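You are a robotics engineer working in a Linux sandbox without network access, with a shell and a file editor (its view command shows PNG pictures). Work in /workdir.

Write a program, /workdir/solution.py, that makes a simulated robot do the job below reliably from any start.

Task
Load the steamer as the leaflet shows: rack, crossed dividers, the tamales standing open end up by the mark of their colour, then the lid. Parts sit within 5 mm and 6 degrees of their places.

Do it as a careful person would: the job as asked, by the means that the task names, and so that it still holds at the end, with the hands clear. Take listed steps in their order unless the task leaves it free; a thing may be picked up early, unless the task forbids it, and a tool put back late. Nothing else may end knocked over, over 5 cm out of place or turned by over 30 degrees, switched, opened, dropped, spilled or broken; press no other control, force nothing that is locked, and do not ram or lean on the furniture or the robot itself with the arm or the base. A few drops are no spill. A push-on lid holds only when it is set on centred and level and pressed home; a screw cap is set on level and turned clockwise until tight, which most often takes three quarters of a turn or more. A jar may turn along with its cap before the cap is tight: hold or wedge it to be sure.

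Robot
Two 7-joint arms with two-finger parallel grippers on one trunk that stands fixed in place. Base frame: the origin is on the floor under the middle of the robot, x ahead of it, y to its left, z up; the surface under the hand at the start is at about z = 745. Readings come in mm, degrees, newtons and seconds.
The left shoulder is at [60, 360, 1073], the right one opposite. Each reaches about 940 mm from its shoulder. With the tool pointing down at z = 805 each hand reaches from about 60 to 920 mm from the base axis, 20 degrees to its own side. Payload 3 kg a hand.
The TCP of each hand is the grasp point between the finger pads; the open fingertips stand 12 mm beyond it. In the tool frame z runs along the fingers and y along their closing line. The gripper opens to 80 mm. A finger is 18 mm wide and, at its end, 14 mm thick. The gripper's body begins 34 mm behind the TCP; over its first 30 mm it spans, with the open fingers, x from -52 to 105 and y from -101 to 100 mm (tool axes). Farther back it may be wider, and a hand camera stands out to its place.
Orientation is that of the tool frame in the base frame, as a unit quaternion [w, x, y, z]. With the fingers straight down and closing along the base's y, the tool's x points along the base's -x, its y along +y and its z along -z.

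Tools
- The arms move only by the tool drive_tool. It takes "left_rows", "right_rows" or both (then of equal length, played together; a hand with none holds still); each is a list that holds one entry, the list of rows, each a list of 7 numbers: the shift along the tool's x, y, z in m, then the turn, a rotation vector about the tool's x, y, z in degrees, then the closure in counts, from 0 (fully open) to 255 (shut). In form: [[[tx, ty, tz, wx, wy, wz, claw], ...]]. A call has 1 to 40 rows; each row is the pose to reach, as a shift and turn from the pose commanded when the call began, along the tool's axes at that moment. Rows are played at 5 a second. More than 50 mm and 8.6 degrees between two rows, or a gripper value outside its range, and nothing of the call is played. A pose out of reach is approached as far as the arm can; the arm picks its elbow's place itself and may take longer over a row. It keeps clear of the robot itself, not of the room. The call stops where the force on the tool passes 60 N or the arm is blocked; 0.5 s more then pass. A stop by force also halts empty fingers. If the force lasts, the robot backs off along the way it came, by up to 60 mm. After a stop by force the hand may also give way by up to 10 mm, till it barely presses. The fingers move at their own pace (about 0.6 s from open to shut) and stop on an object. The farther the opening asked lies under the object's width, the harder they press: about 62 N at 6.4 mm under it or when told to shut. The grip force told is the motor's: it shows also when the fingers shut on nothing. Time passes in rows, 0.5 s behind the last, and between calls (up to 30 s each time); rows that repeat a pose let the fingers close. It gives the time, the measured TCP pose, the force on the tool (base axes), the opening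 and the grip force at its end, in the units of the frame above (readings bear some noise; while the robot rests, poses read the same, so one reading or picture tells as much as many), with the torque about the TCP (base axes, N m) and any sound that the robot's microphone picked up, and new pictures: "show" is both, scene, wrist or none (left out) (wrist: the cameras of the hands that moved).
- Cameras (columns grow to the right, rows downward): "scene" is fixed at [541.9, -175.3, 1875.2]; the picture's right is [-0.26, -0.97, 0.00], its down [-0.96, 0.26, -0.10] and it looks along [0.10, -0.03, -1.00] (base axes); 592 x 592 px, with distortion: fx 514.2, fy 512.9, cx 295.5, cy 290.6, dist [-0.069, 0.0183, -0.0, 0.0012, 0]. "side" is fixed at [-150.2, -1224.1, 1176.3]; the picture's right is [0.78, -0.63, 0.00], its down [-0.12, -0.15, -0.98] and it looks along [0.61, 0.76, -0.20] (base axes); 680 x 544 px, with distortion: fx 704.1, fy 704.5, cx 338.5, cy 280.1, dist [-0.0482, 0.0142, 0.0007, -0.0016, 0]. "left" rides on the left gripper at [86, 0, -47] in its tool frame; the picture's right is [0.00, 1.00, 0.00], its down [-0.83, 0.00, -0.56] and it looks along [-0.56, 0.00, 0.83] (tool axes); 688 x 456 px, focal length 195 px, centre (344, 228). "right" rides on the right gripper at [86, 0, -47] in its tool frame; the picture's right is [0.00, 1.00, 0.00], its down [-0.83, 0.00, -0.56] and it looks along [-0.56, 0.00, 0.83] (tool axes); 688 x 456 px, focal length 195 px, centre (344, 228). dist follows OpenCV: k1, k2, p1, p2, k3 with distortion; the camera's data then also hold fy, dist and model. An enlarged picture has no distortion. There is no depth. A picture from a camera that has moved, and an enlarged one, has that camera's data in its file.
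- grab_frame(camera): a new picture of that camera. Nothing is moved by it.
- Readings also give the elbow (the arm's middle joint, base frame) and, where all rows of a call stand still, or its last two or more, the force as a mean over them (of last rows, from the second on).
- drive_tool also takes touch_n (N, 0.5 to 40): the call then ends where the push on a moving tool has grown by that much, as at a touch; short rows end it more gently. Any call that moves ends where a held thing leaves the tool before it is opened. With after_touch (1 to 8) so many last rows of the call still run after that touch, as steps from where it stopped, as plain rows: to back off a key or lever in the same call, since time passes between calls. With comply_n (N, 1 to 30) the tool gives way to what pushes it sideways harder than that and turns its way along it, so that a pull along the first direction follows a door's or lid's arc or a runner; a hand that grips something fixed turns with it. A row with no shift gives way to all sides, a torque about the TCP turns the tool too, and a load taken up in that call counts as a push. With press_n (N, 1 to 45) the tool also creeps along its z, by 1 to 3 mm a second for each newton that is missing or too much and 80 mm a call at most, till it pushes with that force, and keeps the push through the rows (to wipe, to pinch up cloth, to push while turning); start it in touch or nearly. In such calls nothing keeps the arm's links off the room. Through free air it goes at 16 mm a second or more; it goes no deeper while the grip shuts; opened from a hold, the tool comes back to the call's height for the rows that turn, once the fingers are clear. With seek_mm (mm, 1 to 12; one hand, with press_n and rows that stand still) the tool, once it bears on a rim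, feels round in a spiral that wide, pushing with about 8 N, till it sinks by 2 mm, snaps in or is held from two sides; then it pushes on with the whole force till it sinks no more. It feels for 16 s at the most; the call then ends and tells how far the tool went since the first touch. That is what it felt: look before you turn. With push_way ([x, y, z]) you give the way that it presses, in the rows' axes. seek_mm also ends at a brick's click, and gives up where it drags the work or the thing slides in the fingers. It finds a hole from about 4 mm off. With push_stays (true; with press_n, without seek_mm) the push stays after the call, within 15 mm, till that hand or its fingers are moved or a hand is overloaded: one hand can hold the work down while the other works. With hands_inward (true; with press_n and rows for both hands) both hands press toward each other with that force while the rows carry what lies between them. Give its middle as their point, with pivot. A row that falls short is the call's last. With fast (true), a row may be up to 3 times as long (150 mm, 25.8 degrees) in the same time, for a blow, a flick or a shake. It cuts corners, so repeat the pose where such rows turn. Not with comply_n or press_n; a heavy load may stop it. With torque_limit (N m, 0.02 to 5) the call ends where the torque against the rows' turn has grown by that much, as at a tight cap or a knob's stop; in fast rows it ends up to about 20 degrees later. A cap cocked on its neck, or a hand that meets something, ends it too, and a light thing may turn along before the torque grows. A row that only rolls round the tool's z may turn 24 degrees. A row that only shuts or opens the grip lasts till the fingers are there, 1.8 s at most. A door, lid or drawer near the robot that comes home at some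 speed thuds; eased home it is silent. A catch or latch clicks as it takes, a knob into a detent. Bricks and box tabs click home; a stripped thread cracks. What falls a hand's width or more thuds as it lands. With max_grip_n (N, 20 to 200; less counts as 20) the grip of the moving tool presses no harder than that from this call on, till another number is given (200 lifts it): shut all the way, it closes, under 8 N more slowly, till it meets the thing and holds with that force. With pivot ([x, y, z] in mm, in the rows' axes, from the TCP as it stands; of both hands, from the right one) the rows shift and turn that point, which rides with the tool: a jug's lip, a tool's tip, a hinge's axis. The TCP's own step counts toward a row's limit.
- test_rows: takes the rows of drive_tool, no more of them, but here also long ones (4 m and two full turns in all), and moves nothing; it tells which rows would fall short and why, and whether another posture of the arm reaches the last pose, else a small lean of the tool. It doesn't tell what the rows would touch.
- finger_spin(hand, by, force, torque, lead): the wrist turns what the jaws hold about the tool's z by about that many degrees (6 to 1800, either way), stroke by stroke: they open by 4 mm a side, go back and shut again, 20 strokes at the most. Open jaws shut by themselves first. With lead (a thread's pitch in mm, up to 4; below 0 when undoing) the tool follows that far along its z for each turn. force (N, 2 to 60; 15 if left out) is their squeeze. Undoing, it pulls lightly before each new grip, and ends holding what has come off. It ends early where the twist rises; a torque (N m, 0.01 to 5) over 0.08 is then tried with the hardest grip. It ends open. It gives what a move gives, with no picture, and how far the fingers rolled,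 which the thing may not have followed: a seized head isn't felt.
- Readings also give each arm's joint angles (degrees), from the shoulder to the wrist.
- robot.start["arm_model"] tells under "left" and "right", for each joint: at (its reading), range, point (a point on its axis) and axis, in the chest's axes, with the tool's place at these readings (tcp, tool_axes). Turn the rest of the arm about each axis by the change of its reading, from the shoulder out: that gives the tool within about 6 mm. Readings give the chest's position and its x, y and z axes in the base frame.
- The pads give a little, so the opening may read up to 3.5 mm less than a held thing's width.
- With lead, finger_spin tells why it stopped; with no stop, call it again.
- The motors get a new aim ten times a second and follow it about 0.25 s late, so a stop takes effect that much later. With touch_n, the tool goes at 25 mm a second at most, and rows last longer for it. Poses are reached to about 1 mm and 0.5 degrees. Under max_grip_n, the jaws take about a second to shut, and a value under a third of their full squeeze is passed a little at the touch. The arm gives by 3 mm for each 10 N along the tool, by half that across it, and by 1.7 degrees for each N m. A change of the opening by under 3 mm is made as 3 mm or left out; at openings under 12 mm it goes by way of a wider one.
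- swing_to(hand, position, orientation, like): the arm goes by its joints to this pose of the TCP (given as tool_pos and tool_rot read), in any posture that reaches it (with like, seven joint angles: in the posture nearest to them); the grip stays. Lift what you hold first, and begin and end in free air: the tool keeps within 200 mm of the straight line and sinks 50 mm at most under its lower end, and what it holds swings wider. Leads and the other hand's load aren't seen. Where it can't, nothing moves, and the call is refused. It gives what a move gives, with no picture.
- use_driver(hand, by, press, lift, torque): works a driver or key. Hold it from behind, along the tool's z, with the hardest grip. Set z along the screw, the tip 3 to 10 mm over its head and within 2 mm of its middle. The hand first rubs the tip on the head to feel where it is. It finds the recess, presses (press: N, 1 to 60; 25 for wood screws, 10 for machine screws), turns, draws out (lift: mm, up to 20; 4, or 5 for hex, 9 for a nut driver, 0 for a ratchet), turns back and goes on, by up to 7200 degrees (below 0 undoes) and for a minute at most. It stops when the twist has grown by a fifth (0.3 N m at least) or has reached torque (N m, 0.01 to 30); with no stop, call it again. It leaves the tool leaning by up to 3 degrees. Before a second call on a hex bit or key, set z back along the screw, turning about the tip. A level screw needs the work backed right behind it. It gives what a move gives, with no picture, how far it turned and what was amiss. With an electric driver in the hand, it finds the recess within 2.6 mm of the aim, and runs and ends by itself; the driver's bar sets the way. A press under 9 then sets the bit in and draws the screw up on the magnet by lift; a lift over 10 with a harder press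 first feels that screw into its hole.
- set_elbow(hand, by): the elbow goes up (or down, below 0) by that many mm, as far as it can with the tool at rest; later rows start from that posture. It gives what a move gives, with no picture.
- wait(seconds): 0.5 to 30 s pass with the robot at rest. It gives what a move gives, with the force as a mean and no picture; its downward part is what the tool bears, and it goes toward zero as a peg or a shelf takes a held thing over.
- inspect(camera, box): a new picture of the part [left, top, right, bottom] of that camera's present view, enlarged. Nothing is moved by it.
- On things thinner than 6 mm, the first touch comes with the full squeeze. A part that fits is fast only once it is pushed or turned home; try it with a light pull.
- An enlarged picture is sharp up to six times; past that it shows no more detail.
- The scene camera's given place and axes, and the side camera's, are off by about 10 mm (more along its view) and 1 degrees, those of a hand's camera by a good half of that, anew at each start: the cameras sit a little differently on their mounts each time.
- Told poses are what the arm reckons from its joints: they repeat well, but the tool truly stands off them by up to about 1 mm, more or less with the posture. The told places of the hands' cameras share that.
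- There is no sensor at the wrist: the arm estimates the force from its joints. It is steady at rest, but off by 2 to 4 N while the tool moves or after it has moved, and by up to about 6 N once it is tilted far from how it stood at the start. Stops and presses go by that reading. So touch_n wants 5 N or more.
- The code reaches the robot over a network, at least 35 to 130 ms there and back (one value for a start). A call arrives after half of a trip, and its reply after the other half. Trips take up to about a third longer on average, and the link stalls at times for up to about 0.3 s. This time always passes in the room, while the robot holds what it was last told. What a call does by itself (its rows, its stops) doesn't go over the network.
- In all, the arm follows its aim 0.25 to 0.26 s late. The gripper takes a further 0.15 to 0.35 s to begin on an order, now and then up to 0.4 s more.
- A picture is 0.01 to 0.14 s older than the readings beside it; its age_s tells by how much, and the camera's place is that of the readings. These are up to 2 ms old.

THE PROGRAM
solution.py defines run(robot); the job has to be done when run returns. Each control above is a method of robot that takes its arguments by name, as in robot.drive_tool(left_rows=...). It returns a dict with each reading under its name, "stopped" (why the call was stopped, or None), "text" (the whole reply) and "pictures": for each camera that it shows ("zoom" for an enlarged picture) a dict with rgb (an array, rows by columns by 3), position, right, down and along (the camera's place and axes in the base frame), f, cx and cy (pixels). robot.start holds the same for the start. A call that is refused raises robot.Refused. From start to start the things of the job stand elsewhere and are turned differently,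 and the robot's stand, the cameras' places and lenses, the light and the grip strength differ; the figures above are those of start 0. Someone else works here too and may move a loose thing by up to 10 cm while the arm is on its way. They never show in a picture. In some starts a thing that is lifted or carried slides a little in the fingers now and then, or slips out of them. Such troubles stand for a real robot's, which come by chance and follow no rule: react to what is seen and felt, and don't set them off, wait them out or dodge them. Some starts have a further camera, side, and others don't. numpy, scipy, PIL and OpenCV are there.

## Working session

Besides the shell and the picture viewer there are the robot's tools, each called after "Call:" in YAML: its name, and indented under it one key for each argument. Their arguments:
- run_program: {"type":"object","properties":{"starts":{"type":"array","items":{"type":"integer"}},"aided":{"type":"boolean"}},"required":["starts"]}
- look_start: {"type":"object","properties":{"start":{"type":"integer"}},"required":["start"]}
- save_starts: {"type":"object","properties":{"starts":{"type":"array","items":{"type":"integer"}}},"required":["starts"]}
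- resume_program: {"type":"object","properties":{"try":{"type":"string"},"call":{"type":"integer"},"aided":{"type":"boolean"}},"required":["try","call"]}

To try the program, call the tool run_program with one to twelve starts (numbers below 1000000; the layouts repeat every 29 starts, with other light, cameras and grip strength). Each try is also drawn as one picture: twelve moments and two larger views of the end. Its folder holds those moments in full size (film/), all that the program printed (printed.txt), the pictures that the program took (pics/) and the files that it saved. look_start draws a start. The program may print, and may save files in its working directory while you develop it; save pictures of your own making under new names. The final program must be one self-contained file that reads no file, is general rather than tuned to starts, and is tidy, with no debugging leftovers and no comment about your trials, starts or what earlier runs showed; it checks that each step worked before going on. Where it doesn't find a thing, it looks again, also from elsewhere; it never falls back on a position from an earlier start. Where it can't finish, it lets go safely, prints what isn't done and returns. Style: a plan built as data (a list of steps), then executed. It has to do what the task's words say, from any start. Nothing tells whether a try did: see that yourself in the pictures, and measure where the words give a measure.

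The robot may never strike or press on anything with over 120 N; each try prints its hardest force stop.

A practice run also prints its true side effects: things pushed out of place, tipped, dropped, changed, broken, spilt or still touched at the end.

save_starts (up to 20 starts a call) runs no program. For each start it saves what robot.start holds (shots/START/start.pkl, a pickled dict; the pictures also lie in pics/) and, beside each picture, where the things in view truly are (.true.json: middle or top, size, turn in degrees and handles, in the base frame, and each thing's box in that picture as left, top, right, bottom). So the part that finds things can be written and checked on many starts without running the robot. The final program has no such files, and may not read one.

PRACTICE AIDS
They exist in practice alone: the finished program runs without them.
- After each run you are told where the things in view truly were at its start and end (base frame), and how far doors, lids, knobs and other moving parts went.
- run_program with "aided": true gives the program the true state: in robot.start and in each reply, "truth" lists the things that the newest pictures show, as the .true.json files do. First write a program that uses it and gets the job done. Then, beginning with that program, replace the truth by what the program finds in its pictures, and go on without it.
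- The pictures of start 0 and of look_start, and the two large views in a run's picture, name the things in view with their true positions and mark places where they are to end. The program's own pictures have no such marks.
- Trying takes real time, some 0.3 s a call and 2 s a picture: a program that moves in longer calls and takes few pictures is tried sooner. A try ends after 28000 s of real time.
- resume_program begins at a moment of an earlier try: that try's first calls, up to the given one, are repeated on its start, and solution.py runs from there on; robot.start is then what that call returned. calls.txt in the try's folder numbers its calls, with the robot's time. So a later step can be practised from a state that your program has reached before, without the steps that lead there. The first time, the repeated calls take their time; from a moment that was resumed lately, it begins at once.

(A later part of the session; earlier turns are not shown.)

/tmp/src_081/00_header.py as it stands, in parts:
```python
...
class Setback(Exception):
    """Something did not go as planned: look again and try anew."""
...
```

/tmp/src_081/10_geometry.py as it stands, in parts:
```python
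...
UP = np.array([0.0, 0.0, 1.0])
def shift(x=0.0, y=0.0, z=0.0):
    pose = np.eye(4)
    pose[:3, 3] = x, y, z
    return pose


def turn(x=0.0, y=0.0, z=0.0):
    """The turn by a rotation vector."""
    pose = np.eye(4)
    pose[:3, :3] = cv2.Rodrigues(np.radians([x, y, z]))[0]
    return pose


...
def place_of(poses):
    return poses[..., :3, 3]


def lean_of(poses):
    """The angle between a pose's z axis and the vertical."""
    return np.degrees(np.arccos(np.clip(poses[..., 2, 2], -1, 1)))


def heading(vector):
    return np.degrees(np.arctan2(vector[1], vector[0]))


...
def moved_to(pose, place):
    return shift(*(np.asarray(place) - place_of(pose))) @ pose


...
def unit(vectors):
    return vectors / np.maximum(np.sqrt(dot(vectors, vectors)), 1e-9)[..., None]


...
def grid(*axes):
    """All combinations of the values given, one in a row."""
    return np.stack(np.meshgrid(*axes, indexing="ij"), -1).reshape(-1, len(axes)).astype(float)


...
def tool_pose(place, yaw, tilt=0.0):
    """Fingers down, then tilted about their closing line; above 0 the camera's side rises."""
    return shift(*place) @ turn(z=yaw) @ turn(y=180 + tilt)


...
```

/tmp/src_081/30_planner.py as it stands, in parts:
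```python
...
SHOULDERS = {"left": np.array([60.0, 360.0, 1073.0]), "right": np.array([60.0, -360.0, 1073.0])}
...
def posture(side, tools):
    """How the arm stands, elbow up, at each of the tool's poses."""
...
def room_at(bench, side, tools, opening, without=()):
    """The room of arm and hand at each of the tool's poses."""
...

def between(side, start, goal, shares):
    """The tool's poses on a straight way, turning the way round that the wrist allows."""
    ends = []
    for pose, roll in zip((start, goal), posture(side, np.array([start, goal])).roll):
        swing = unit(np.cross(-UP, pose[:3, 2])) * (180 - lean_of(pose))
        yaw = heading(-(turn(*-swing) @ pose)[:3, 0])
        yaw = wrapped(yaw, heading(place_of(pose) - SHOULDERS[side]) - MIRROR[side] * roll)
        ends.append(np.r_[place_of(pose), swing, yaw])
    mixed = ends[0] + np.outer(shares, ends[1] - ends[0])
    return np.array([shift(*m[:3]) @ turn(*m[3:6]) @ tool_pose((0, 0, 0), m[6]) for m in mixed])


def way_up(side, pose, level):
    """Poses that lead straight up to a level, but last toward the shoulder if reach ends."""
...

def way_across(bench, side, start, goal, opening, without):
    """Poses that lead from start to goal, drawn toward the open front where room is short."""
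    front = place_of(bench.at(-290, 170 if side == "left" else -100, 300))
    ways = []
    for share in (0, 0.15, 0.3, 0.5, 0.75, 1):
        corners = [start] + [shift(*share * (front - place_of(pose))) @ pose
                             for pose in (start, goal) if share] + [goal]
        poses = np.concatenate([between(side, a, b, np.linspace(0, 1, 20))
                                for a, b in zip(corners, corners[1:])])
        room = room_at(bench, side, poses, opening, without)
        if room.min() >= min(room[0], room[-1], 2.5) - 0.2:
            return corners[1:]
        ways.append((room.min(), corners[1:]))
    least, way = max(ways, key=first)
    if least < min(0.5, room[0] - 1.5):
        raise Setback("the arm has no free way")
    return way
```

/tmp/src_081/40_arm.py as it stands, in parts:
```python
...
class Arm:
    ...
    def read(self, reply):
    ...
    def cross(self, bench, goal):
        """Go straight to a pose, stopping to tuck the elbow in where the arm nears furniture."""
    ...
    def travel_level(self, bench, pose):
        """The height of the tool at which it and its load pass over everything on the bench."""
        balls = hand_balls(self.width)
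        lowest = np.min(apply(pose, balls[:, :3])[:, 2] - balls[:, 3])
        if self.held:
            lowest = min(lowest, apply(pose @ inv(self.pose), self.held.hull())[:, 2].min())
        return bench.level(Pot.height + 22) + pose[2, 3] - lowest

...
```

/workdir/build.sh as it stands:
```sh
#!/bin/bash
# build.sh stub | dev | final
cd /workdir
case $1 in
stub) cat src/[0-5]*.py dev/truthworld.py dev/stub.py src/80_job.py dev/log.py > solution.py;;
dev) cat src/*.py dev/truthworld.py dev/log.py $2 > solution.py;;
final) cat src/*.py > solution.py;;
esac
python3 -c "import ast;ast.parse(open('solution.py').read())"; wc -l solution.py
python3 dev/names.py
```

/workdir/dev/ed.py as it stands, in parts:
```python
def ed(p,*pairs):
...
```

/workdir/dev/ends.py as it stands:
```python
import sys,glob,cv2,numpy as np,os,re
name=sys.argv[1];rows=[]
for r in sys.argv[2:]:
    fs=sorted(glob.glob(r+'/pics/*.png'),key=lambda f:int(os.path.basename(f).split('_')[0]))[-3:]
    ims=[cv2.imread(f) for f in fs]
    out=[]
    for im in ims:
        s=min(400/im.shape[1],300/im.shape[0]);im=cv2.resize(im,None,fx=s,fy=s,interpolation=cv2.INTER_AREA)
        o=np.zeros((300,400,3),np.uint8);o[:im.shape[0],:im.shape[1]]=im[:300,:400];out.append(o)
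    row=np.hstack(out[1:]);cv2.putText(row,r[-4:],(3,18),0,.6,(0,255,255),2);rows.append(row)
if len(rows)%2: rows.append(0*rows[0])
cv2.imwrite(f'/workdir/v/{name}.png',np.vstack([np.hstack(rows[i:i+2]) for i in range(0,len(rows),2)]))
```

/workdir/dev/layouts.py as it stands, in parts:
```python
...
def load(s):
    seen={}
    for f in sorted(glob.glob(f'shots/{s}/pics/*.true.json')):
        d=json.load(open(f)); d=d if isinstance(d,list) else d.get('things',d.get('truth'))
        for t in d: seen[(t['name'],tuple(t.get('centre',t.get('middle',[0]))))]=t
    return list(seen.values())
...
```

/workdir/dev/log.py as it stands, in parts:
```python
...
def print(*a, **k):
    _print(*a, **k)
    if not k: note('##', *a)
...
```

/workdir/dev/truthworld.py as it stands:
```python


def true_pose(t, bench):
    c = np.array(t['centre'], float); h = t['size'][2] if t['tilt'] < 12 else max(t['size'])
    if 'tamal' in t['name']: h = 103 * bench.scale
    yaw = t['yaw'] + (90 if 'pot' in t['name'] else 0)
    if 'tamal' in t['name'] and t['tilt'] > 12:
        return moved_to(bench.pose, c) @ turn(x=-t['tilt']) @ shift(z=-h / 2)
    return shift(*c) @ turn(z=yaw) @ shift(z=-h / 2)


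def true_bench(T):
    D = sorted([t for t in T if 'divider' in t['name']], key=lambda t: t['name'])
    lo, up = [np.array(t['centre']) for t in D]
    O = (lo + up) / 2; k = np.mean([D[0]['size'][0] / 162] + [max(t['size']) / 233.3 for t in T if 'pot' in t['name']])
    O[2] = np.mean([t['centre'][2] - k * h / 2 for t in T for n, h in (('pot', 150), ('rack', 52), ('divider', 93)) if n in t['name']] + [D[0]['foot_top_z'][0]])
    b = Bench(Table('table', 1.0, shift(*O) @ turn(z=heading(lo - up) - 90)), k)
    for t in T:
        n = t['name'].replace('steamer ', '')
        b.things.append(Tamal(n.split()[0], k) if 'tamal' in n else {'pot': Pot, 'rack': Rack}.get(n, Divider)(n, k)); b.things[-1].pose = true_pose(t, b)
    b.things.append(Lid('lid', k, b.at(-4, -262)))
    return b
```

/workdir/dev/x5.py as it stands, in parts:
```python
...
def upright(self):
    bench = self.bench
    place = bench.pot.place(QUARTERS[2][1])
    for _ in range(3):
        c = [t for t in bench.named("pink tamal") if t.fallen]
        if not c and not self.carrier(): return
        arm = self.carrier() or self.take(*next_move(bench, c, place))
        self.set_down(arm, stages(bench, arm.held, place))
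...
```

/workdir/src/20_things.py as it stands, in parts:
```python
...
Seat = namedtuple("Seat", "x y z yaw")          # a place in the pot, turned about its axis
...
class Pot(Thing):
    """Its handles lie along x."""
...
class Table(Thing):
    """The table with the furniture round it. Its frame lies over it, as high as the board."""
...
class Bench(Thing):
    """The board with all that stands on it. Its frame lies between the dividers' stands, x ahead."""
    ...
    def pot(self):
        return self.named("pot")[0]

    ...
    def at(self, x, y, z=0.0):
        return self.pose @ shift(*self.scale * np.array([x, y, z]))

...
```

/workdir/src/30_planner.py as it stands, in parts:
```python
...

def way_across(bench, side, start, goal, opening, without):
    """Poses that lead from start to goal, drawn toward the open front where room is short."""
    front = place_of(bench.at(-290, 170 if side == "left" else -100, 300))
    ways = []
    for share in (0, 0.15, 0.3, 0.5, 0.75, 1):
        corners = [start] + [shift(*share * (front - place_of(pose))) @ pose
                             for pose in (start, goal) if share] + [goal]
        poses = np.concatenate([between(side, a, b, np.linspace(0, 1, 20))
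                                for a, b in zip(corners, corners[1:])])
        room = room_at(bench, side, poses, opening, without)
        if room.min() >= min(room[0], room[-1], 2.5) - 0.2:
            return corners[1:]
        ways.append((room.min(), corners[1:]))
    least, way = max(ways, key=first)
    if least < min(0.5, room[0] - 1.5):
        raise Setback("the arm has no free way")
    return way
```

```bash
cd /workdir && cat dev/layouts.py | head -20; cat > dev/way1.py <<'EOF'
exec(open('/workdir/dev/lib.py').read())
import json
j=json.load(open('runs/081_start4112/pics/644_zoom.json'))
C=np.eye(4);C[:3,:3]=np.array([j['right'],j['down'],j['along']]).T;C[:3,3]=j['position']
M=np.eye(4);M[:3,:3]=np.array([[0,1,0],[-.829,0,-.559],[-.559,0,.829]]).T;M[:3,3]=86,0,-47
T=C@inv(M);T[:3,:3]=Rotation.from_matrix(T[:3,:3]).as_matrix();print(T)
lo,up=np.array([820,-24,800.]),np.array([802,-298,800.]);k=norm(lo-up)/265.4
O=(lo+up)/2-[0,0,46.5*k]
b=Bench(Table('table',1.,shift(*O)@turn(z=heading(lo-up)-90)),k)
b.things.append(Pot('pot',k,shift(672,-169,O[2])@turn(z=1)))
class A(Arm):
    def __init__(s,side,p): s.side=side;s.pose=s.aim=p;s.held=None;s.width=31
side='left'
low=moved_to(T,(697,-194,900));a=A(side,low)
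start=way_up(side,low,a.travel_level(b,low))[-1]
place = SHOULDERS[side] * [1, 1.05, 1] + [290, 0, 15]
goal=tool_pose(place,.8*heading(place_of(b.at(-135,0))-place),-25)
front = place_of(b.at(-290, 170 if side == "left" else -100, 300))
print(start,goal,front)
for share in (0, 0.15, 0.3, 0.5, 0.75, 1):
    corners = [start] + [shift(*share * (front - place_of(pose))) @ pose for pose in (start, goal) if share] + [goal]
    poses = np.concatenate([between(side, a, b_, np.linspace(0, 1, 20)) for a, b_ in zip(corners, corners[1:])])
    print(share);print(room_at(b,side,poses,31));print(posture(side,poses).room);print(posture(side,poses).roll)
EOF
python3 dev/way1.py
```

```text
import json,glob,numpy as np,pickle
def load(s):
    seen={}
    for f in sorted(glob.glob(f'shots/{s}/pics/*.true.json')):
        d=json.load(open(f)); d=d if isinstance(d,list) else d.get('things',d.get('truth'))
        for t in d: seen[(t['name'],tuple(t.get('centre',t.get('middle',[0]))))]=t
    return list(seen.values())
def frame(T):
    D=sorted([t for t in T if 'divider' in t['name']],key=lambda t:t['name'])
    lo,up=[np.array(t['centre']) for t in D]
    O=(lo+up)/2;O[2]=D[0]['foot_top_z'][0];v=(lo-up);k=np.linalg.norm(v)/265.4;v/=np.linalg.norm(v);u=np.cross(v,[0,0,1]);return O,np.stack([u,v,[0,0,1]],1),k
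if __name__=='__main__':
  for s in range(29):
    T=load(s)
    try:O,B,k=frame(T)
    except Exception as e: print(s,'?',len(T));continue
    out=[]
    for t in T:
        p=(np.array(t['centre'])-O)@B/k
        if 'tamal' in t['name']:
[[   0.64   -0.63    0.44  695.83]
 [  -0.52   -0.78   -0.35 -190.87]
 [   0.57   -0.     -0.82 1020.6 ]
 [   0.      0.      0.      1.  ]]
[[   0.64   -0.63    0.44  697.  ]
 [  -0.52   -0.78   -0.35 -194.  ]
 [   0.57   -0.     -0.82  944.87]
 [   0.      0.      0.      1.  ]] [[  -0.62    0.73    0.29  350.  ]
 [   0.66    0.68   -0.31  378.  ]
 [  -0.42    0.     -0.91 1088.  ]
 [   0.      0.      0.      1.  ]] [ 523.13   34.18 1062.28]
0
[2.88 1.95 1.26 0.74 0.38 0.17 0.12 0.2  0.41 0.73 1.2  1.84 2.67 3.24 2.35 1.64 1.13 0.85 0.8  0.97]
[2.88 1.95 1.26 0.74 0.38 0.17 0.12 0.2  0.41 0.73 1.2  1.84 2.67 3.24 2.35 1.64 1.13 0.85 0.8  0.97]
[-174.64 -167.43 -161.   -155.51 -151.14 -147.98 -145.56 -142.77 -138.55 -132.67 -125.6  -118.01 -110.39 -103.08  -96.29  -90.16  -84.84  -80.41  -76.89  -74.19]
0.15
[2.88 2.81 2.74 2.66 2.59 2.52 2.46 2.39 2.33 2.26 2.2  2.14 2.08 2.02 1.97 1.91 1.86 1.8  1.75 1.7  1.7  1.17 0.77 0.48 0.3  0.23 0.26 0.39 0.62 0.94 1.36 1.91 2.59 3.4  3.19 2.49 1.91 1.48 1.2
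 1.08 1.08 1.06 1.04 1.03 1.01 1.   0.99 0.98 0.97 0.96 0.96 0.95 0.95 0.95 0.95 0.95 0.95 0.96 0.97 0.97]
[2.88 2.81 2.74 2.66 2.59 2.52 2.46 2.39 2.33 2.26 2.2  2.14 2.08 2.02 1.97 1.91 1.86 1.8  1.75 1.7  1.7  1.17 0.77 0.48 0.3  0.23 0.26 0.39 0.62 0.94 1.36 1.91 2.59 3.4  3.19 2.49 1.91 1.48 1.2
 1.08 1.08 1.06 1.04 1.03 1.01 1.   0.99 0.98 0.97 0.96 0.96 0.95 0.95 0.95 0.95 0.95 0.95 0.96 0.97 0.97]
[-174.64 -174.67 -174.69 -174.72 -174.75 -174.79 -174.82 -174.86 -174.89 -174.93 -174.97 -175.01 -175.06 -175.1  -175.15 -175.2  -175.25 -175.3  -175.35 -175.4  -175.4  -168.63 -162.52 -157.15
 -152.55 -148.49 -144.5  -139.98 -134.55 -128.21 -121.17 -113.77 -106.24  -98.8   -91.59  -84.72  -78.3   -72.41  -67.12  -62.48  -62.48  -63.05  -63.63  -64.22  -64.81  -65.4   -66.    -66.61
  -67.22  -67.83  -68.45  -69.07  -69.7   -70.33  -70.96  -71.6   -72.24  -72.89  -73.54  -74.19]
0.3
[2.88 2.74 2.59 2.46 2.33 2.2  2.08 1.97 1.86 1.75 1.65 1.55 1.46 1.36 1.28 1.19 1.11 1.03 0.96 0.89 0.89 0.63 0.44 0.33 0.3  0.33 0.44 0.61 0.85 1.16 1.54 2.   2.55 3.18 3.91 3.48 2.91 2.43 2.03
 1.73 1.73 1.64 1.55 1.47 1.39 1.32 1.26 1.2  1.15 1.1  1.06 1.03 1.   0.98 0.96 0.95 0.95 0.95 0.96 0.97]
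[2.88 2.74 2.59 2.46 2.33 2.2  2.08 1.97 1.86 1.75 1.65 1.55 1.46 1.36 1.28 1.19 1.11 1.03 0.96 0.89 0.89 0.63 0.44 0.33 0.3  0.33 0.44 0.61 0.85 1.16 1.54 2.   2.55 3.18 3.91 3.48 2.91 2.43 2.03
 1.73 1.73 1.64 1.55 1.47 1.39 1.32 1.26 1.2  1.15 1.1  1.06 1.03 1.   0.98 0.96 0.95 0.95 0.95 0.96 0.97]
[-174.64 -174.69 -174.75 -174.82 -174.89 -174.97 -175.06 -175.15 -175.25 -175.35 -175.46 -175.58 -175.7  -175.84 -175.98 -176.12 -176.28 -176.45 -176.62 -176.8  -176.8  -170.4  -164.49 -159.04
 -153.89 -148.77 -143.41 -137.59 -131.23 -124.37 -117.15 -109.68 -102.09  -94.49  -86.96  -79.57  -72.37  -65.44  -58.81  -52.54  -52.54  -53.5   -54.48  -55.48  -56.5   -57.54  -58.6   -59.68
  -60.78  -61.91  -63.05  -64.22  -65.4   -66.61  -67.83  -69.07  -70.33  -71.6   -72.89  -74.19]
0.5
[2.88 2.64 2.41 2.2  2.01 1.82 1.65 1.49 1.33 1.19 1.06 0.93 0.82 0.71 0.61 0.51 0.43 0.35 0.28 0.21 0.21 0.2  0.23 0.3  0.41 0.55 0.73 0.94 1.19 1.48 1.8  2.16 2.57 3.01 3.5  4.04 4.53 4.1  3.71
 3.35 3.35 3.1  2.85 2.62 2.4  2.2  2.01 1.83 1.67 1.52 1.39 1.28 1.18 1.1  1.04 0.99 0.96 0.95 0.95 0.97]
[2.88 2.64 2.41 2.2  2.01 1.82 1.65 1.49 1.33 1.19 1.06 0.93 0.82 0.71 0.61 0.51 0.43 0.35 0.28 0.21 0.21 0.2  0.23 0.3  0.41 0.55 0.73 0.94 1.19 1.48 1.8  2.16 2.57 3.01 3.5  4.04 4.53 4.1  3.71
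 3.35 3.35 3.1  2.85 2.62 2.4  2.2  2.01 1.83 1.67 1.52 1.39 1.28 1.18 1.1  1.04 0.99 0.96 0.95 0.95 0.97]
[-174.64 -174.73 -174.84 -174.97 -175.12 -175.28 -175.46 -175.66 -175.88 -176.12 -176.39 -176.68 -176.99 -177.34 -177.71 -178.11 -178.55 -179.03 -179.54 -180.09 -180.09 -173.94 -167.85 -161.7
 -155.38 -148.83 -142.   -134.91 -127.58 -120.05 -112.36 -104.56  -96.69  -88.78  -80.86  -72.95  -65.08  -57.26  -49.53  -41.9   -41.9   -43.16  -44.47  -45.81  -47.19  -48.61  -50.08  -51.61
  -53.18  -54.81  -56.5   -58.24  -60.05  -61.91  -63.83  -65.8   -67.83  -69.91  -72.03  -74.19]
0.75
[ 2.88  2.52  2.2   1.91  1.65  1.41  1.19  0.99  0.82  0.66  0.51  0.39  0.28  0.18  0.11  0.05  0.   -0.02 -0.03 -0.03 -0.03  0.15  0.33  0.53  0.73  0.95  1.17  1.4   1.64  1.89  2.15  2.42  2.7
  2.99  3.29  3.59  3.91  4.23  4.56  4.9   4.9   5.    5.    4.79  4.33  3.9   3.49  3.1   2.74  2.4   2.1   1.83  1.59  1.39  1.23  1.1   1.01  0.96  0.95  0.97]
[ 2.88  2.52  2.2   1.91  1.65  1.41  1.19  0.99  0.82  0.66  0.51  0.39  0.28  0.18  0.11  0.05  0.   -0.02 -0.03 -0.03 -0.03  0.15  0.33  0.53  0.73  0.95  1.17  1.4   1.64  1.89  2.15  2.42  2.7
  2.99  3.29  3.59  3.91  4.23  4.56  4.9   4.9   5.09  5.26  4.79  4.33  3.9   3.49  3.1   2.74  2.4   2.1   1.83  1.59  1.39  1.23  1.1   1.01  0.96  0.95  0.97]
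[-174.64 -174.79 -174.97 -175.2  -175.46 -175.77 -176.12 -176.53 -176.99 -177.52 -178.11 -178.78 -179.54 -180.39 -181.34 -182.38 -183.53 -184.75 -186.04 -187.37 -187.37 -180.   -172.39 -164.58
 -156.62 -148.56 -140.4  -132.18 -123.89 -115.57 -107.2   -98.8   -90.38  -81.94  -73.48  -65.01  -56.53  -48.05  -39.56  -31.07  -31.07  -32.67  -34.3   -35.97  -37.69  -39.45  -41.27  -43.16
  -45.13  -47.19  -49.34  -51.61  -53.99  -56.5   -59.14  -61.91  -64.81  -67.83  -70.96  -74.19]
1
[ 2.88  2.41  2.01  1.65  1.33  1.06  0.82  0.61  0.43  0.28  0.16  0.06  0.   -0.03 -0.03 -0.    0.06  0.16  0.28  0.45  0.45  0.65  0.86  1.07  1.28  1.49  1.7   1.91  2.12  2.33  2.54  2.75  2.95
  3.16  3.37  3.57  3.78  3.98  4.19  4.39  4.39  4.41  4.48  4.59  4.75  4.96  5.    4.79  4.18  3.62  3.1   2.62  2.2   1.83  1.52  1.28  1.1   0.99  0.95  0.97]
[ 2.88  2.41  2.01  1.65  1.33  1.06  0.82  0.61  0.43  0.28  0.16  0.06  0.   -0.03 -0.03 -0.    0.06  0.16  0.28  0.45  0.45  0.65  0.86  1.07  1.28  1.49  1.7   1.91  2.12  2.33  2.54  2.75  2.95
  3.16  3.37  3.57  3.78  3.98  4.19  4.39  4.39  4.41  4.48  4.59  4.75  4.96  5.23  4.79  4.18  3.62  3.1   2.62  2.2   1.83  1.52  1.28  1.1   0.99  0.95  0.97]
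[-174.64 -174.84 -175.12 -175.46 -175.88 -176.39 -176.99 -177.71 -178.55 -179.54 -180.69 -182.02 -183.53 -185.18 -186.92 -188.7  -190.41 -192.   -193.42 -194.65 -194.65 -185.14 -175.77 -166.5
 -157.3  -148.14 -139.03 -129.94 -120.88 -111.83 -102.79  -93.77  -84.74  -75.73  -66.71  -57.7   -48.7   -39.69  -30.68  -21.67  -21.67  -23.54  -25.47  -27.46  -29.5   -31.6   -33.75  -35.97
  -38.27  -40.66  -43.16  -45.81  -48.61  -51.61  -54.81  -58.24  -61.91  -65.8   -69.91  -74.19]
```

```bash
cd /workdir && cp src/30_planner.py /tmp/planner_old.py && python3 - <<'EOF'
import sys; sys.path.insert(0,'dev')
from ed import ed
ed('src/30_planner.py', """        swing = unit(np.cross(-UP, pose[:3, 2])) * (180 - lean_of(pose))
        yaw = heading(-(turn(*-swing) @ pose)[:3, 0])
""", """        swing = swing_of(pose)
        yaw = heading(-(turn(*-swing) @ pose)[:3, 0])
""",
'''def between(side, start, goal, shares):''', '''def swing_of(tool):
    """The turn by which the fingers are off straight down."""
    return unit(np.cross(-UP, tool[:3, 2])) * (180 - lean_of(tool))


def between(side, start, goal, shares):''',
'''    """Poses that lead from start to goal, drawn toward the open front where room is short."""
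''', '''    """Poses that lead from start to goal.

    Where room is short they are drawn toward the open front, and then also toward the upright.
    """
''',
'''    for share in (0, 0.15, 0.3, 0.5, 0.75, 1):
        corners = [start] + [shift(*share * (front - place_of(pose))) @ pose
                             for pose in (start, goal) if share] + [goal]
''', '''    for upright, share in [(0, 0), *grid((0, 0.4, 1), (0.15, 0.3, 0.5, 0.75, 1))]:
        corners = [start] + [moved_to(turn(*-upright * swing_of(pose)) @ pose,
                                      share * front + (1 - share) * place_of(pose))
                             for pose in (start, goal) if share] + [goal]
''')
EOF
ls -d runs/011_start* | wc -l; cat dev/prod_all.py | head -30; nproc
```

```text
10
from lib import *
import layouts
def one(s):
    rng=np.random.default_rng(s);b=true_bench(layouts.load(s%29));t0=time.time();pot=b.pot
    by=shift(*rng.uniform(-10,10,3))
    for t in b.things+[b,b.table]: t.pose=by@t.pose
    (rack,),(d,),(u,)=b.named('rack'),b.named('lower divider'),b.named('upper divider');out=[]
    for p in(d,u): p.pose=p.pose@turn(x=rng.choice([-2,0,2]))
    spot=loading_spot(b);t1=time.time()-t0;sl=best_slide(b,spot)[0]
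    pot.pose=shift(*rng.normal(0,1.5,2))@spot
    for p in(d,u): p.pose=p.pose@shift(*rng.normal(0,.6,3))@turn(x=rng.normal(0,.5))
    def f(g):
        try: return '%.0f'%g().cost
        except Setback: return 'FAIL'
    out.append(f(lambda:next_move(b,[rack],pot.place(pot.seats['rack']))[1]))
    for a in range(0,360,90):
        rack.pose=shift(*ring(7,0,a+17*s))@pot.place(pot.seats['rack'])
        out.append(f(lambda:prodding_move(b,d,pot.place(pot.seats[d.name]))))
    for p in(d,u): out.append(f(lambda:next_move(b,[p],pot.place(pot.seats[p.name]))[1]))
    return f'{s} {t1:.0f}s {sl and sl[0]} %d,%d '%tuple((apply(inv(b.pose),place_of(spot))/b.scale).round()[:2])+' '.join(out)
if __name__=='__main__':
    from multiprocessing import Pool
    for r in Pool(2).imap(one,[int(a) for a in sys.argv[1:]] or [*range(29),30,34,43,44,47,56,59,63,72,73,85]): print(r,end=' | ',flush=True)
2
```

```bash
cd /workdir && cat > dev/way2.py <<'EOF'
from lib import *
import layouts,re
src=open('/tmp/planner_old.py').read();exec(src[src.index('def way_across'):].replace('way_across','old_across'))
class A(Arm):
    def __init__(s,side,p): s.side=side;s.pose=s.aim=p;s.held=None;s.width=35
def one(s):
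    rng=np.random.default_rng(s);b=true_bench(layouts.load(s%29));pot=b.pot;t0=time.time()
    pot.pose=moved_to(pot.pose,place_of(b.at(-135,0)))
    tam=[t for t in b.things if isinstance(t,Tamal)];t=tam[0];n=o=w=0;bad=[]
    for side in SHOULDERS:
        place = SHOULDERS[side] * [1, 1.05, 1] + [290, 0, 15]
        park=tool_pose(place,.8*heading(place_of(b.at(-135,0))-place),-25)
        spots=[pot.place(Seat(*Pot.quarter[rng.integers(3)],Pot.shelf+10,90*rng.integers(4))) for _ in range(400)]+[b.at(rng.uniform(-220,30),rng.uniform(-400,400)) for _ in range(400)]
        tools=np.array([tool_pose(place_of(p)+[0,0,105],rng.uniform(0,360),rng.uniform(-25,45)) for p in spots])
        r=room_at(b,side,tools,35,tam);ok=np.flatnonzero(r>=.8);rng.shuffle(ok)
        tops=[]
        for i in ok[:30]:
            a=A(side,tools[i]);top=way_up(side,tools[i],a.travel_level(b,tools[i])+rng.choice([0,90]))[-1]
            if posture(side,top[None]).room[0]>.6: tops.append(top)
        pairs=[(p,park) for p in tops[:12]]+[(park,p) for p in tops[12:18]]+list(zip(tops[18:],tops[19:]))
        for p,q in pairs:
            if time.time()-t0>25: break
            n+=1
            try: old_across(b,side,p,q,35,[])
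            except Setback:
                o+=1
                try: way_across(b,side,p,q,35,[])
                except Setback: w+=1;bad.append((s,side,p,q))
    return s,n,o,w,bad
if __name__=='__main__':
    from multiprocessing import Pool
    B=[]
    for r in Pool(2).imap(one,range(0,29,2)): print(r[:4],end=' ',flush=True);B+=r[4]
    pickle.dump(B,open('/tmp/bad.pkl','wb'))
EOF
time timeout 280 python3 dev/way2.py
```

```text
(0, 58, 0, 0) (2, 57, 0, 0) (4, 56, 0, 0) (6, 58, 0, 0) (8, 58, 0, 0) (10, 56, 0, 0) (12, 58, 0, 0) (14, 58, 0, 0) (16, 58, 0, 0) (18, 58, 0, 0) (20, 58, 0, 0) (22, 57, 0, 0) (24, 58, 0, 0) (26, 58, 1, 0) (28, 57, 0, 0) 
real	0m13.069s
user	0m24.939s
sys	0m0.346s
```

```bash
cd /workdir && sed -i 's/rng.uniform(-25,45)/rng.uniform(22,58)*rng.choice([1,1,-1])/; s/range(0,29,2)/range(87)/; s/print(r\[:4\],end/r[2] and print(r[:4],end/' dev/way2.py && time timeout 280 python3 dev/way2.py; cat >> dev/way1.py <<'EOF'
W=way_across(b,side,start,goal,31,[]);print(W)
print(room_at(b,side,np.concatenate([between(side,p,q,np.linspace(0,1,20)) for p,q in zip([start]+W,W)]),31))
EOF
python3 dev/way1.py | tail -14
```

```text
(0, 58, 2, 1) (12, 57, 1, 0) (18, 58, 1, 0) (23, 57, 1, 0) (24, 56, 1, 0) (26, 57, 1, 0) (29, 56, 1, 0) (33, 57, 1, 0) (36, 58, 1, 0) (38, 57, 1, 0) (41, 58, 1, 0) (43, 58, 3, 0) (58, 57, 2, 0) (62, 58, 1, 0) (63, 56, 2, 0) (70, 57, 1, 0) (86, 58, 1, 0)  -157.3  -148.14 -139.03 -129.94 -120.88 -111.83 -102.79  -93.77  -84.74  -75.73  -66.71  -57.7   -48.7   -39.69  -30.68  -21.67  -21.67  -23.54  -25.47  -27.46  -29.5   -31.6   -33.75  -35.97
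  -38.27  -40.66  -43.16  -45.81  -48.61  -51.61  -54.81  -58.24  -61.91  -65.8   -69.91  -74.19]
[array([[   0.73,   -0.63,    0.28,  670.92],
       [  -0.59,   -0.78,   -0.22, -159.77],
       [   0.35,   -0.  ,   -0.94,  962.48],
       [   0.  ,    0.  ,    0.  ,    1.  ]]), array([[  -0.66,    0.73,    0.18,  375.97],
       [   0.71,    0.68,   -0.19,  326.43],
       [  -0.26,   -0.  ,   -0.97, 1084.14],
       [   0.  ,    0.  ,    0.  ,    1.  ]]), array([[  -0.62,    0.73,    0.29,  350.  ],
       [   0.66,    0.68,   -0.31,  378.  ],
       [  -0.42,    0.  ,   -0.91, 1088.  ],
       [   0.  ,    0.  ,    0.  ,    1.  ]])]
[2.88 3.11 3.33 3.56 3.79 4.02 4.25 4.48 4.68 4.66 4.64 4.62 4.6  4.58 4.56 4.54 4.53 4.51 4.5  4.48 4.48 5.   5.   5.   5.   5.   5.   4.96 5.   5.   5.   5.   5.   5.   4.84 4.11 3.47 2.95 2.56
 2.3  2.3  2.2  2.11 2.01 1.92 1.83 1.75 1.67 1.59 1.52 1.45 1.38 1.32 1.26 1.2  1.15 1.1  1.05 1.01 0.97]
real	1m22.533s
user	2m37.913s
sys	0m1.483s
```

```bash
cd /workdir && python3 - <<'EOF'
s=open('src/30_planner.py').read()
s=s[:s.index('def way_across')]+'''def way_across(bench, side, start, goal, opening, without):
    """Poses that lead from start to goal.

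    Where room is short they are drawn toward the open front, and if need be toward the upright.
    """
    front = place_of(bench.at(-290, 170 if side == "left" else -100, 300))
    ways = []
    for upright in (0, 0.4, 1):
        ends = [moved_to(turn(*-upright * swing_of(pose)) @ pose, place_of(pose)) for pose in (start, goal)]
        for share in (0, 0.15, 0.3, 0.5, 0.75, 1):
            corners = [start] + [shift(*share * (front - place_of(end))) @ end for end in ends if share] + [goal]
            poses = np.concatenate([between(side, a, b, np.linspace(0, 1, 20))
                                    for a, b in zip(corners, corners[1:])])
            room = room_at(bench, side, poses, opening, without)
            if room.min() >= min(room[0], room[-1], 2.5) - 0.2:
                return corners[1:]
            ways.append((room.min(), corners[1:]))
        least, way = max(ways, key=first)
        if least >= 0.5:
            return way
    if least < room[0] - 1.5:
        raise Setback("the arm has no free way")
    return way
'''
open('src/30_planner.py','w').write(s)
EOF
sed -i 's/range(87)/range(44)/' dev/way2.py; time timeout 280 python3 dev/way2.py; python3 dev/way1.py | tail -2; python3 dev/ends.py g1 runs/081_start41{30,33,10,11,13}
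```

```text
(0, 58, 2, 1) (12, 57, 1, 0) (18, 58, 1, 0) (23, 57, 1, 0) (24, 56, 1, 0) (26, 57, 1, 0) (29, 56, 1, 0) (33, 57, 1, 0) (36, 58, 1, 0) (38, 57, 1, 0) (41, 58, 1, 0) (43, 58, 3, 0) [2.88 3.11 3.33 3.56 3.79 4.02 4.25 4.48 4.68 4.66 4.64 4.62 4.6  4.58 4.56 4.54 4.53 4.51 4.5  4.48 4.48 5.   5.   5.   5.   5.   5.   4.96 5.   5.   5.   5.   5.   5.   4.84 4.11 3.47 2.95 2.56
 2.3  2.3  2.2  2.11 2.01 1.92 1.83 1.75 1.67 1.59 1.52 1.45 1.38 1.32 1.26 1.2  1.15 1.1  1.05 1.01 0.97]
real	0m39.065s
user	1m15.145s
sys	0m0.665s
```

View /workdir/v/g1.png

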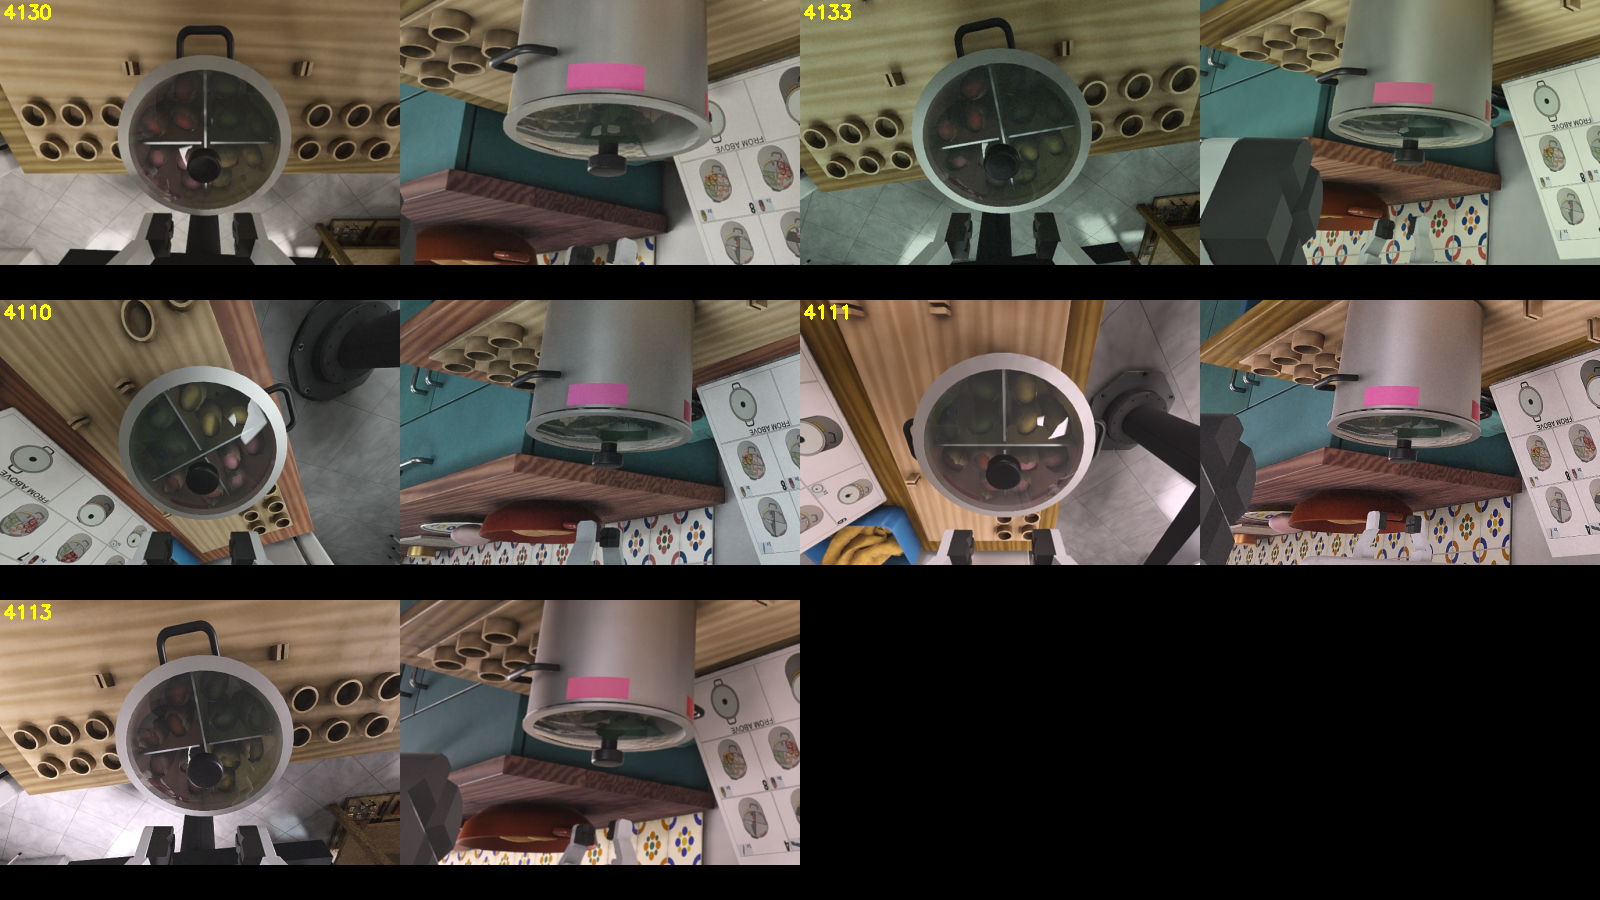

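```bash
cd /workdir && ./build.sh final; awk 'length>120{print FILENAME": "FNR": "length}' solution.py; rm -rf /tmp/src_082; cp -r src /tmp/src_082
```

```text
1893 solution.py
```

Call:
run_program:
  starts: [4141,4114,4115,4116,4117,4124]

```text
start 4141: the program ran to its end; ended at 1138 s after 782 calls; force stops 0; side effects: none; picture: runs/082_start4141/film.png
truly, at the start (base frame, mm): steamer pot middle [812.0, -148.0, 829.0], turned 92.0 degrees; steamer rack middle [833.0, 102.0, 779.0], turned -94.0 degrees; lower divider middle [820.0, -24.0, 800.0], turned -4.0 degrees; upper divider middle [802.0, -298.0, 800.0], turned -4.0 degrees; green tamal middle [593.0, -522.0, 805.0], turned -16.0 degrees; green tamal middle [598.0, -333.0, 805.0], turned -94.0 degrees; green tamal middle [695.0, 99.0, 805.0], turned -94.0 degrees; red tamal middle [661.0, -406.0, 805.0], turned -94.0 degrees; red tamal middle [690.0, 29.0, 805.0], turned -94.0 degrees; red tamal middle [632.0, 173.0, 805.0], turned -94.0 degrees; pink tamal middle [666.0, -337.0, 805.0], turned -94.0 degrees; pink tamal middle [752.0, 236.0, 795.0], turned -72.0 degrees; pink tamal middle [627.0, 103.0, 805.0], turned -94.0 degrees; yellow tamal middle [657.0, -476.0, 805.0], turned -94.0 degrees; yellow tamal middle [594.0, -402.0, 805.0], turned -94.0 degrees; yellow tamal middle [623.0, 34.0, 805.0], turned -94.0 degrees
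truly, at the end (base frame, mm): steamer pot middle [672.0, -169.0, 829.0], turned 91.0 degrees; steamer rack middle [672.0, -171.0, 782.0], turned -63.0 degrees; lower divider middle [673.0, -169.0, 831.0], turned -89.0 degrees; upper divider middle [672.0, -170.0, 831.0], turned -179.0 degrees; green tamal middle [645.0, -142.0, 835.0], turned 55.0 degrees; green tamal middle [651.0, -107.0, 835.0], turned 96.0 degrees; green tamal middle [609.0, -149.0, 835.0], turned 97.0 degrees; red tamal middle [651.0, -233.0, 835.0], turned 169.0 degrees; red tamal middle [612.0, -191.0, 835.0], turned -122.0 degrees; red tamal middle [645.0, -196.0, 835.0], turned 7.0 degrees; pink tamal middle [695.0, -231.0, 835.0], turned 76.0 degrees; pink tamal middle [700.0, -196.0, 835.0], turned -162.0 degrees; pink tamal middle [736.0, -191.0, 835.0], turned -124.0 degrees; yellow tamal middle [733.0, -147.0, 835.0], turned 87.0 degrees; yellow tamal middle [693.0, -105.0, 835.0], turned -54.0 degrees; yellow tamal middle [699.0, -142.0, 835.0], turned 58.0 degrees
The steamer is loaded.

start 4114: the program ran to its end; ended at 1246 s after 857 calls; force stops 0; side effects: none; picture: runs/082_start4114/film.png
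truly, at the start (base frame, mm): steamer pot middle [759.0, -104.0, 831.0], turned -94.0 degrees; steamer rack middle [856.0, 159.0, 781.0], turned -94.0 degrees; lower divider middle [842.0, 31.0, 802.0], turned -4.0 degrees; upper divider middle [823.0, -246.0, 802.0], turned -4.0 degrees; green tamal middle [629.0, -461.0, 807.0], turned 154.0 degrees; green tamal middle [617.0, -280.0, 807.0], turned -94.0 degrees; green tamal middle [716.0, 156.0, 807.0], turned -94.0 degrees; red tamal middle [680.0, -355.0, 807.0], turned -94.0 degrees; red tamal middle [711.0, 86.0, 807.0], turned -94.0 degrees; red tamal middle [652.0, 231.0, 807.0], turned -94.0 degrees; pink tamal middle [685.0, -285.0, 807.0], turned -94.0 degrees; pink tamal middle [720.0, 226.0, 807.0], turned -94.0 degrees; pink tamal middle [647.0, 160.0, 807.0], turned -94.0 degrees; yellow tamal middle [741.0, -503.0, 797.0], turned -6.0 degrees; yellow tamal middle [612.0, -350.0, 807.0], turned -94.0 degrees; yellow tamal middle [642.0, 90.0, 807.0], turned -94.0 degrees
truly, at the end (base frame, mm): steamer pot middle [692.0, -110.0, 831.0], turned -93.0 degrees; steamer rack middle [692.0, -110.0, 785.0], turned -45.0 degrees; lower divider middle [692.0, -110.0, 833.0], turned -92.0 degrees; upper divider middle [692.0, -111.0, 833.0], turned 177.0 degrees; green tamal middle [710.0, -173.0, 838.0], turned -49.0 degrees; green tamal middle [753.0, -135.0, 838.0], turned -45.0 degrees; green tamal middle [717.0, -139.0, 838.0], turned -97.0 degrees; red tamal middle [717.0, -47.0, 838.0], turned -15.0 degrees; red tamal middle [756.0, -92.0, 838.0], turned 73.0 degrees; red tamal middle [720.0, -85.0, 838.0], turned 173.0 degrees; pink tamal middle [631.0, -87.0, 838.0], turned 123.0 degrees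; pink tamal middle [667.0, -80.0, 838.0], turned -48.0 degrees; pink tamal middle [672.0, -47.0, 838.0], turned 177.0 degrees; yellow tamal middle [663.0, -136.0, 838.0], turned -172.0 degrees; yellow tamal middle [629.0, -128.0, 838.0], turned -27.0 degrees; yellow tamal middle [667.0, -171.0, 838.0], turned -166.0 degrees
stand each yellow tamal by its mark: the yellow tamal has slipped out
The steamer is loaded.

start 4115: the program ran to its end; ended at 1417 s after 1081 calls; force stops 0; side effects: ts tamal green1 broken; ts tamal pink0 broken; picture: runs/082_start4115/film.png
truly, at the start (base frame, mm): steamer pot middle [766.0, -35.0, 821.0], turned -87.0 degrees; steamer rack middle [827.0, 225.0, 773.0], turned -87.0 degrees; lower divider middle [829.0, 102.0, 793.0], turned 3.0 degrees; upper divider middle [843.0, -161.0, 793.0], turned 3.0 degrees; green tamal middle [659.0, -351.0, 798.0], turned -87.0 degrees; green tamal middle [652.0, -218.0, 798.0], turned -87.0 degrees; green tamal middle [695.0, 205.0, 798.0], turned -87.0 degrees; red tamal middle [720.0, -281.0, 798.0], turned -87.0 degrees; red tamal middle [698.0, 139.0, 798.0], turned -87.0 degrees; red tamal middle [626.0, 269.0, 798.0], turned -87.0 degrees; pink tamal middle [717.0, -214.0, 798.0], turned -87.0 degrees; pink tamal middle [691.0, 272.0, 798.0], turned -87.0 degrees; pink tamal middle [630.0, 202.0, 798.0], turned -87.0 degrees; yellow tamal middle [722.0, -423.0, 789.0], turned 129.0 degrees; yellow tamal middle [655.0, -285.0, 798.0], turned -87.0 degrees; yellow tamal middle [633.0, 135.0, 798.0], turned -87.0 degrees
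truly, at the end (base frame, mm): steamer pot middle [702.0, -22.0, 821.0], turned -87.0 degrees; steamer rack middle [702.0, -22.0, 777.0], turned -89.0 degrees; lower divider middle [702.0, -22.0, 823.0], turned -88.0 degrees; upper divider middle [702.0, -21.0, 823.0], turned -177.0 degrees; green tamal middle [765.0, -40.0, 828.0], turned -114.0 degrees; green tamal middle [723.0, -78.0, 828.0], turned -166.0 degrees; green tamal middle [730.0, -48.0, 828.0], turned 5.0 degrees; red tamal middle [719.0, 40.0, 828.0], turned -14.0 degrees; red tamal middle [760.0, -1.0, 828.0], turned -15.0 degrees; red tamal middle [724.0, 4.0, 828.0], turned -64.0 degrees; pink tamal middle [674.0, 3.0, 828.0], turned 167.0 degrees; pink tamal middle [679.0, 36.0, 828.0], turned -135.0 degrees; pink tamal middle [639.0, -5.0, 828.0], turned 64.0 degrees; yellow tamal middle [643.0, -45.0, 828.0], turned -175.0 degrees; yellow tamal middle [676.0, -47.0, 828.0], turned 38.0 degrees; yellow tamal middle [683.0, -84.0, 828.0], turned -145.0 degrees
put in the rack: the pot is not where it should be
The steamer is loaded.

start 4116: the program ran to its end; ended at 1491 s after 1143 calls; force stops 0; side effects: ts tamal green2 broken; ts tamal red2 broken; picture: runs/082_start4116/film.png
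truly, at the start (base frame, mm): steamer pot middle [782.0, -190.0, 826.0], turned -94.0 degrees; steamer rack middle [883.0, 78.0, 774.0], turned -94.0 degrees; lower divider middle [868.0, -52.0, 796.0], turned -4.0 degrees; upper divider middle [845.0, -335.0, 796.0], turned -4.0 degrees; green tamal middle [627.0, -555.0, 801.0], turned 77.0 degrees; green tamal middle [634.0, -369.0, 801.0], turned -94.0 degrees; green tamal middle [739.0, 76.0, 801.0], turned -94.0 degrees; red tamal middle [698.0, -446.0, 801.0], turned -94.0 degrees; red tamal middle [734.0, 4.0, 801.0], turned -94.0 degrees; red tamal middle [675.0, 153.0, 801.0], turned -94.0 degrees; pink tamal middle [704.0, -374.0, 801.0], turned -94.0 degrees; pink tamal middle [796.0, 191.0, 801.0], turned -32.0 degrees; pink tamal middle [669.0, 82.0, 801.0], turned -94.0 degrees; yellow tamal middle [693.0, -518.0, 801.0], turned -94.0 degrees; yellow tamal middle [629.0, -441.0, 801.0], turned -94.0 degrees; yellow tamal middle [664.0, 10.0, 801.0], turned -94.0 degrees
truly, at the end (base frame, mm): steamer pot middle [712.0, -183.0, 826.0], turned -95.0 degrees; steamer rack middle [711.0, -183.0, 778.0], turned -119.0 degrees; lower divider middle [712.0, -183.0, 828.0], turned 85.0 degrees; upper divider middle [712.0, -183.0, 828.0], turned -5.0 degrees; green tamal middle [726.0, -246.0, 833.0], turned 71.0 degrees; green tamal middle [775.0, -209.0, 833.0], turned -160.0 degrees; green tamal middle [737.0, -212.0, 833.0], turned -101.0 degrees; red tamal middle [739.0, -119.0, 833.0], turned -32.0 degrees; red tamal middle [779.0, -165.0, 833.0], turned -120.0 degrees; red tamal middle [742.0, -156.0, 833.0], turned -178.0 degrees; pink tamal middle [694.0, -115.0, 833.0], turned -119.0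 degrees; pink tamal middle [687.0, -149.0, 833.0], turned -52.0 degrees; pink tamal middle [650.0, -155.0, 833.0], turned 60.0 degrees; yellow tamal middle [650.0, -198.0, 833.0], turned -66.0 degrees; yellow tamal middle [686.0, -244.0, 833.0], turned -30.0 degrees; yellow tamal middle [683.0, -208.0, 833.0], turned 59.0 degrees
stand each yellow tamal by its mark: the fingers missed the yellow tamal
The steamer is loaded.

start 4117: the program ran to its end; ended at 1376 s after 965 calls; force stops 0; side effects: none; picture: runs/082_start4117/film.png
truly, at the start (base frame, mm): steamer pot middle [735.0, -138.0, 822.0], turned -97.0 degrees; steamer rack middle [839.0, 110.0, 773.0], turned -97.0 degrees; lower divider middle [820.0, -12.0, 793.0], turned -7.0 degrees; upper divider middle [789.0, -277.0, 793.0], turned -7.0 degrees; green tamal middle [594.0, -518.0, 789.0], turned 178.0 degrees; green tamal middle [590.0, -300.0, 798.0], turned -97.0 degrees; green tamal middle [704.0, 114.0, 798.0], turned -97.0 degrees; red tamal middle [647.0, -375.0, 798.0], turned -97.0 degrees; red tamal middle [697.0, 47.0, 798.0], turned -97.0 degrees; red tamal middle [647.0, 189.0, 798.0], turned -97.0 degrees; pink tamal middle [655.0, -308.0, 798.0], turned -97.0 degrees; pink tamal middle [794.0, 274.0, 782.0], turned -75.0 degrees; pink tamal middle [639.0, 121.0, 798.0], turned -97.0 degrees; yellow tamal middle [671.0, -536.0, 789.0], turned -135.0 degrees; yellow tamal middle [582.0, -368.0, 798.0], turned -97.0 degrees; yellow tamal middle [631.0, 54.0, 798.0], turned -97.0 degrees
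truly, at the end (base frame, mm): steamer pot middle [671.0, -141.0, 822.0], turned -95.0 degrees; steamer rack middle [670.0, -141.0, 776.0], turned -103.0 degrees; lower divider middle [671.0, -142.0, 823.0], turned 85.0 degrees; upper divider middle [671.0, -141.0, 823.0], turned -6.0 degrees; green tamal middle [730.0, -167.0, 828.0], turned -118.0 degrees; green tamal middle [685.0, -204.0, 828.0], turned 109.0 degrees; green tamal middle [694.0, -170.0, 828.0], turned 84.0 degrees; red tamal middle [734.0, -125.0, 828.0], turned 108.0 degrees; red tamal middle [698.0, -81.0, 828.0], turned -70.0 degrees; red tamal middle [699.0, -117.0, 828.0], turned -11.0 degrees; pink tamal middle [656.0, -78.0, 828.0], turned -62.0 degrees; pink tamal middle [650.0, -110.0, 828.0], turned -171.0 degrees; pink tamal middle [613.0, -115.0, 828.0], turned 54.0 degrees; yellow tamal middle [645.0, -166.0, 828.0], turned -97.0 degrees; yellow tamal middle [645.0, -198.0, 828.0], turned -95.0 degrees; yellow tamal middle [609.0, -154.0, 828.0], turned -120.0 degrees
The steamer is loaded.

start 4124: the program ran to its end; ended at 1241 s after 922 calls; force stops 0; side effects: none; picture: runs/082_start4124/film.png
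truly, at the start (base frame, mm): steamer pot middle [692.0, -63.0, 836.0], turned 85.0 degrees; steamer rack middle [851.0, 188.0, 784.0], turned -93.0 degrees; lower divider middle [839.0, 59.0, 806.0], turned -3.0 degrees; upper divider middle [823.0, -221.0, 806.0], turned -3.0 degrees; green tamal middle [608.0, -400.0, 811.0], turned -93.0 degrees; green tamal middle [616.0, -258.0, 811.0], turned -93.0 degrees; green tamal middle [709.0, 183.0, 811.0], turned -93.0 degrees; red tamal middle [681.0, -333.0, 811.0], turned -93.0 degrees; red tamal middle [705.0, 112.0, 811.0], turned -93.0 degrees; red tamal middle [644.0, 257.0, 811.0], turned -93.0 degrees; pink tamal middle [685.0, -262.0, 811.0], turned -93.0 degrees; pink tamal middle [799.0, 299.0, 811.0], turned 165.0 degrees; pink tamal middle [640.0, 186.0, 811.0], turned -93.0 degrees; yellow tamal middle [677.0, -404.0, 811.0], turned -93.0 degrees; yellow tamal middle [612.0, -329.0, 811.0], turned -93.0 degrees; yellow tamal middle [636.0, 116.0, 811.0], turned -93.0 degrees
truly, at the end (base frame, mm): steamer pot middle [689.0, -57.0, 836.0], turned 84.0 degrees; steamer rack middle [689.0, -57.0, 788.0], turned -49.0 degrees; lower divider middle [689.0, -57.0, 838.0], turned -96.0 degrees; upper divider middle [688.0, -57.0, 838.0], turned 174.0 degrees; green tamal middle [664.0, -28.0, 842.0], turned -66.0 degrees; green tamal middle [626.0, -29.0, 842.0], turned 80.0 degrees; green tamal middle [674.0, 6.0, 842.0], turned -128.0 degrees; red tamal middle [662.0, -118.0, 842.0], turned 162.0 degrees; red tamal middle [623.0, -71.0, 842.0], turned -128.0 degrees; red tamal middle [660.0, -81.0, 842.0], turned -166.0 degrees; pink tamal middle [749.0, -85.0, 842.0], turned -90.0 degrees;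 pink tamal middle [713.0, -84.0, 842.0], turned 147.0 degrees; pink tamal middle [704.0, -122.0, 842.0], turned -30.0 degrees; yellow tamal middle [756.0, -42.0, 842.0], turned 113.0 degrees; yellow tamal middle [718.0, -32.0, 842.0], turned 30.0 degrees; yellow tamal middle [716.0, 3.0, 842.0], turned -180.0 degrees
The steamer is loaded.
```

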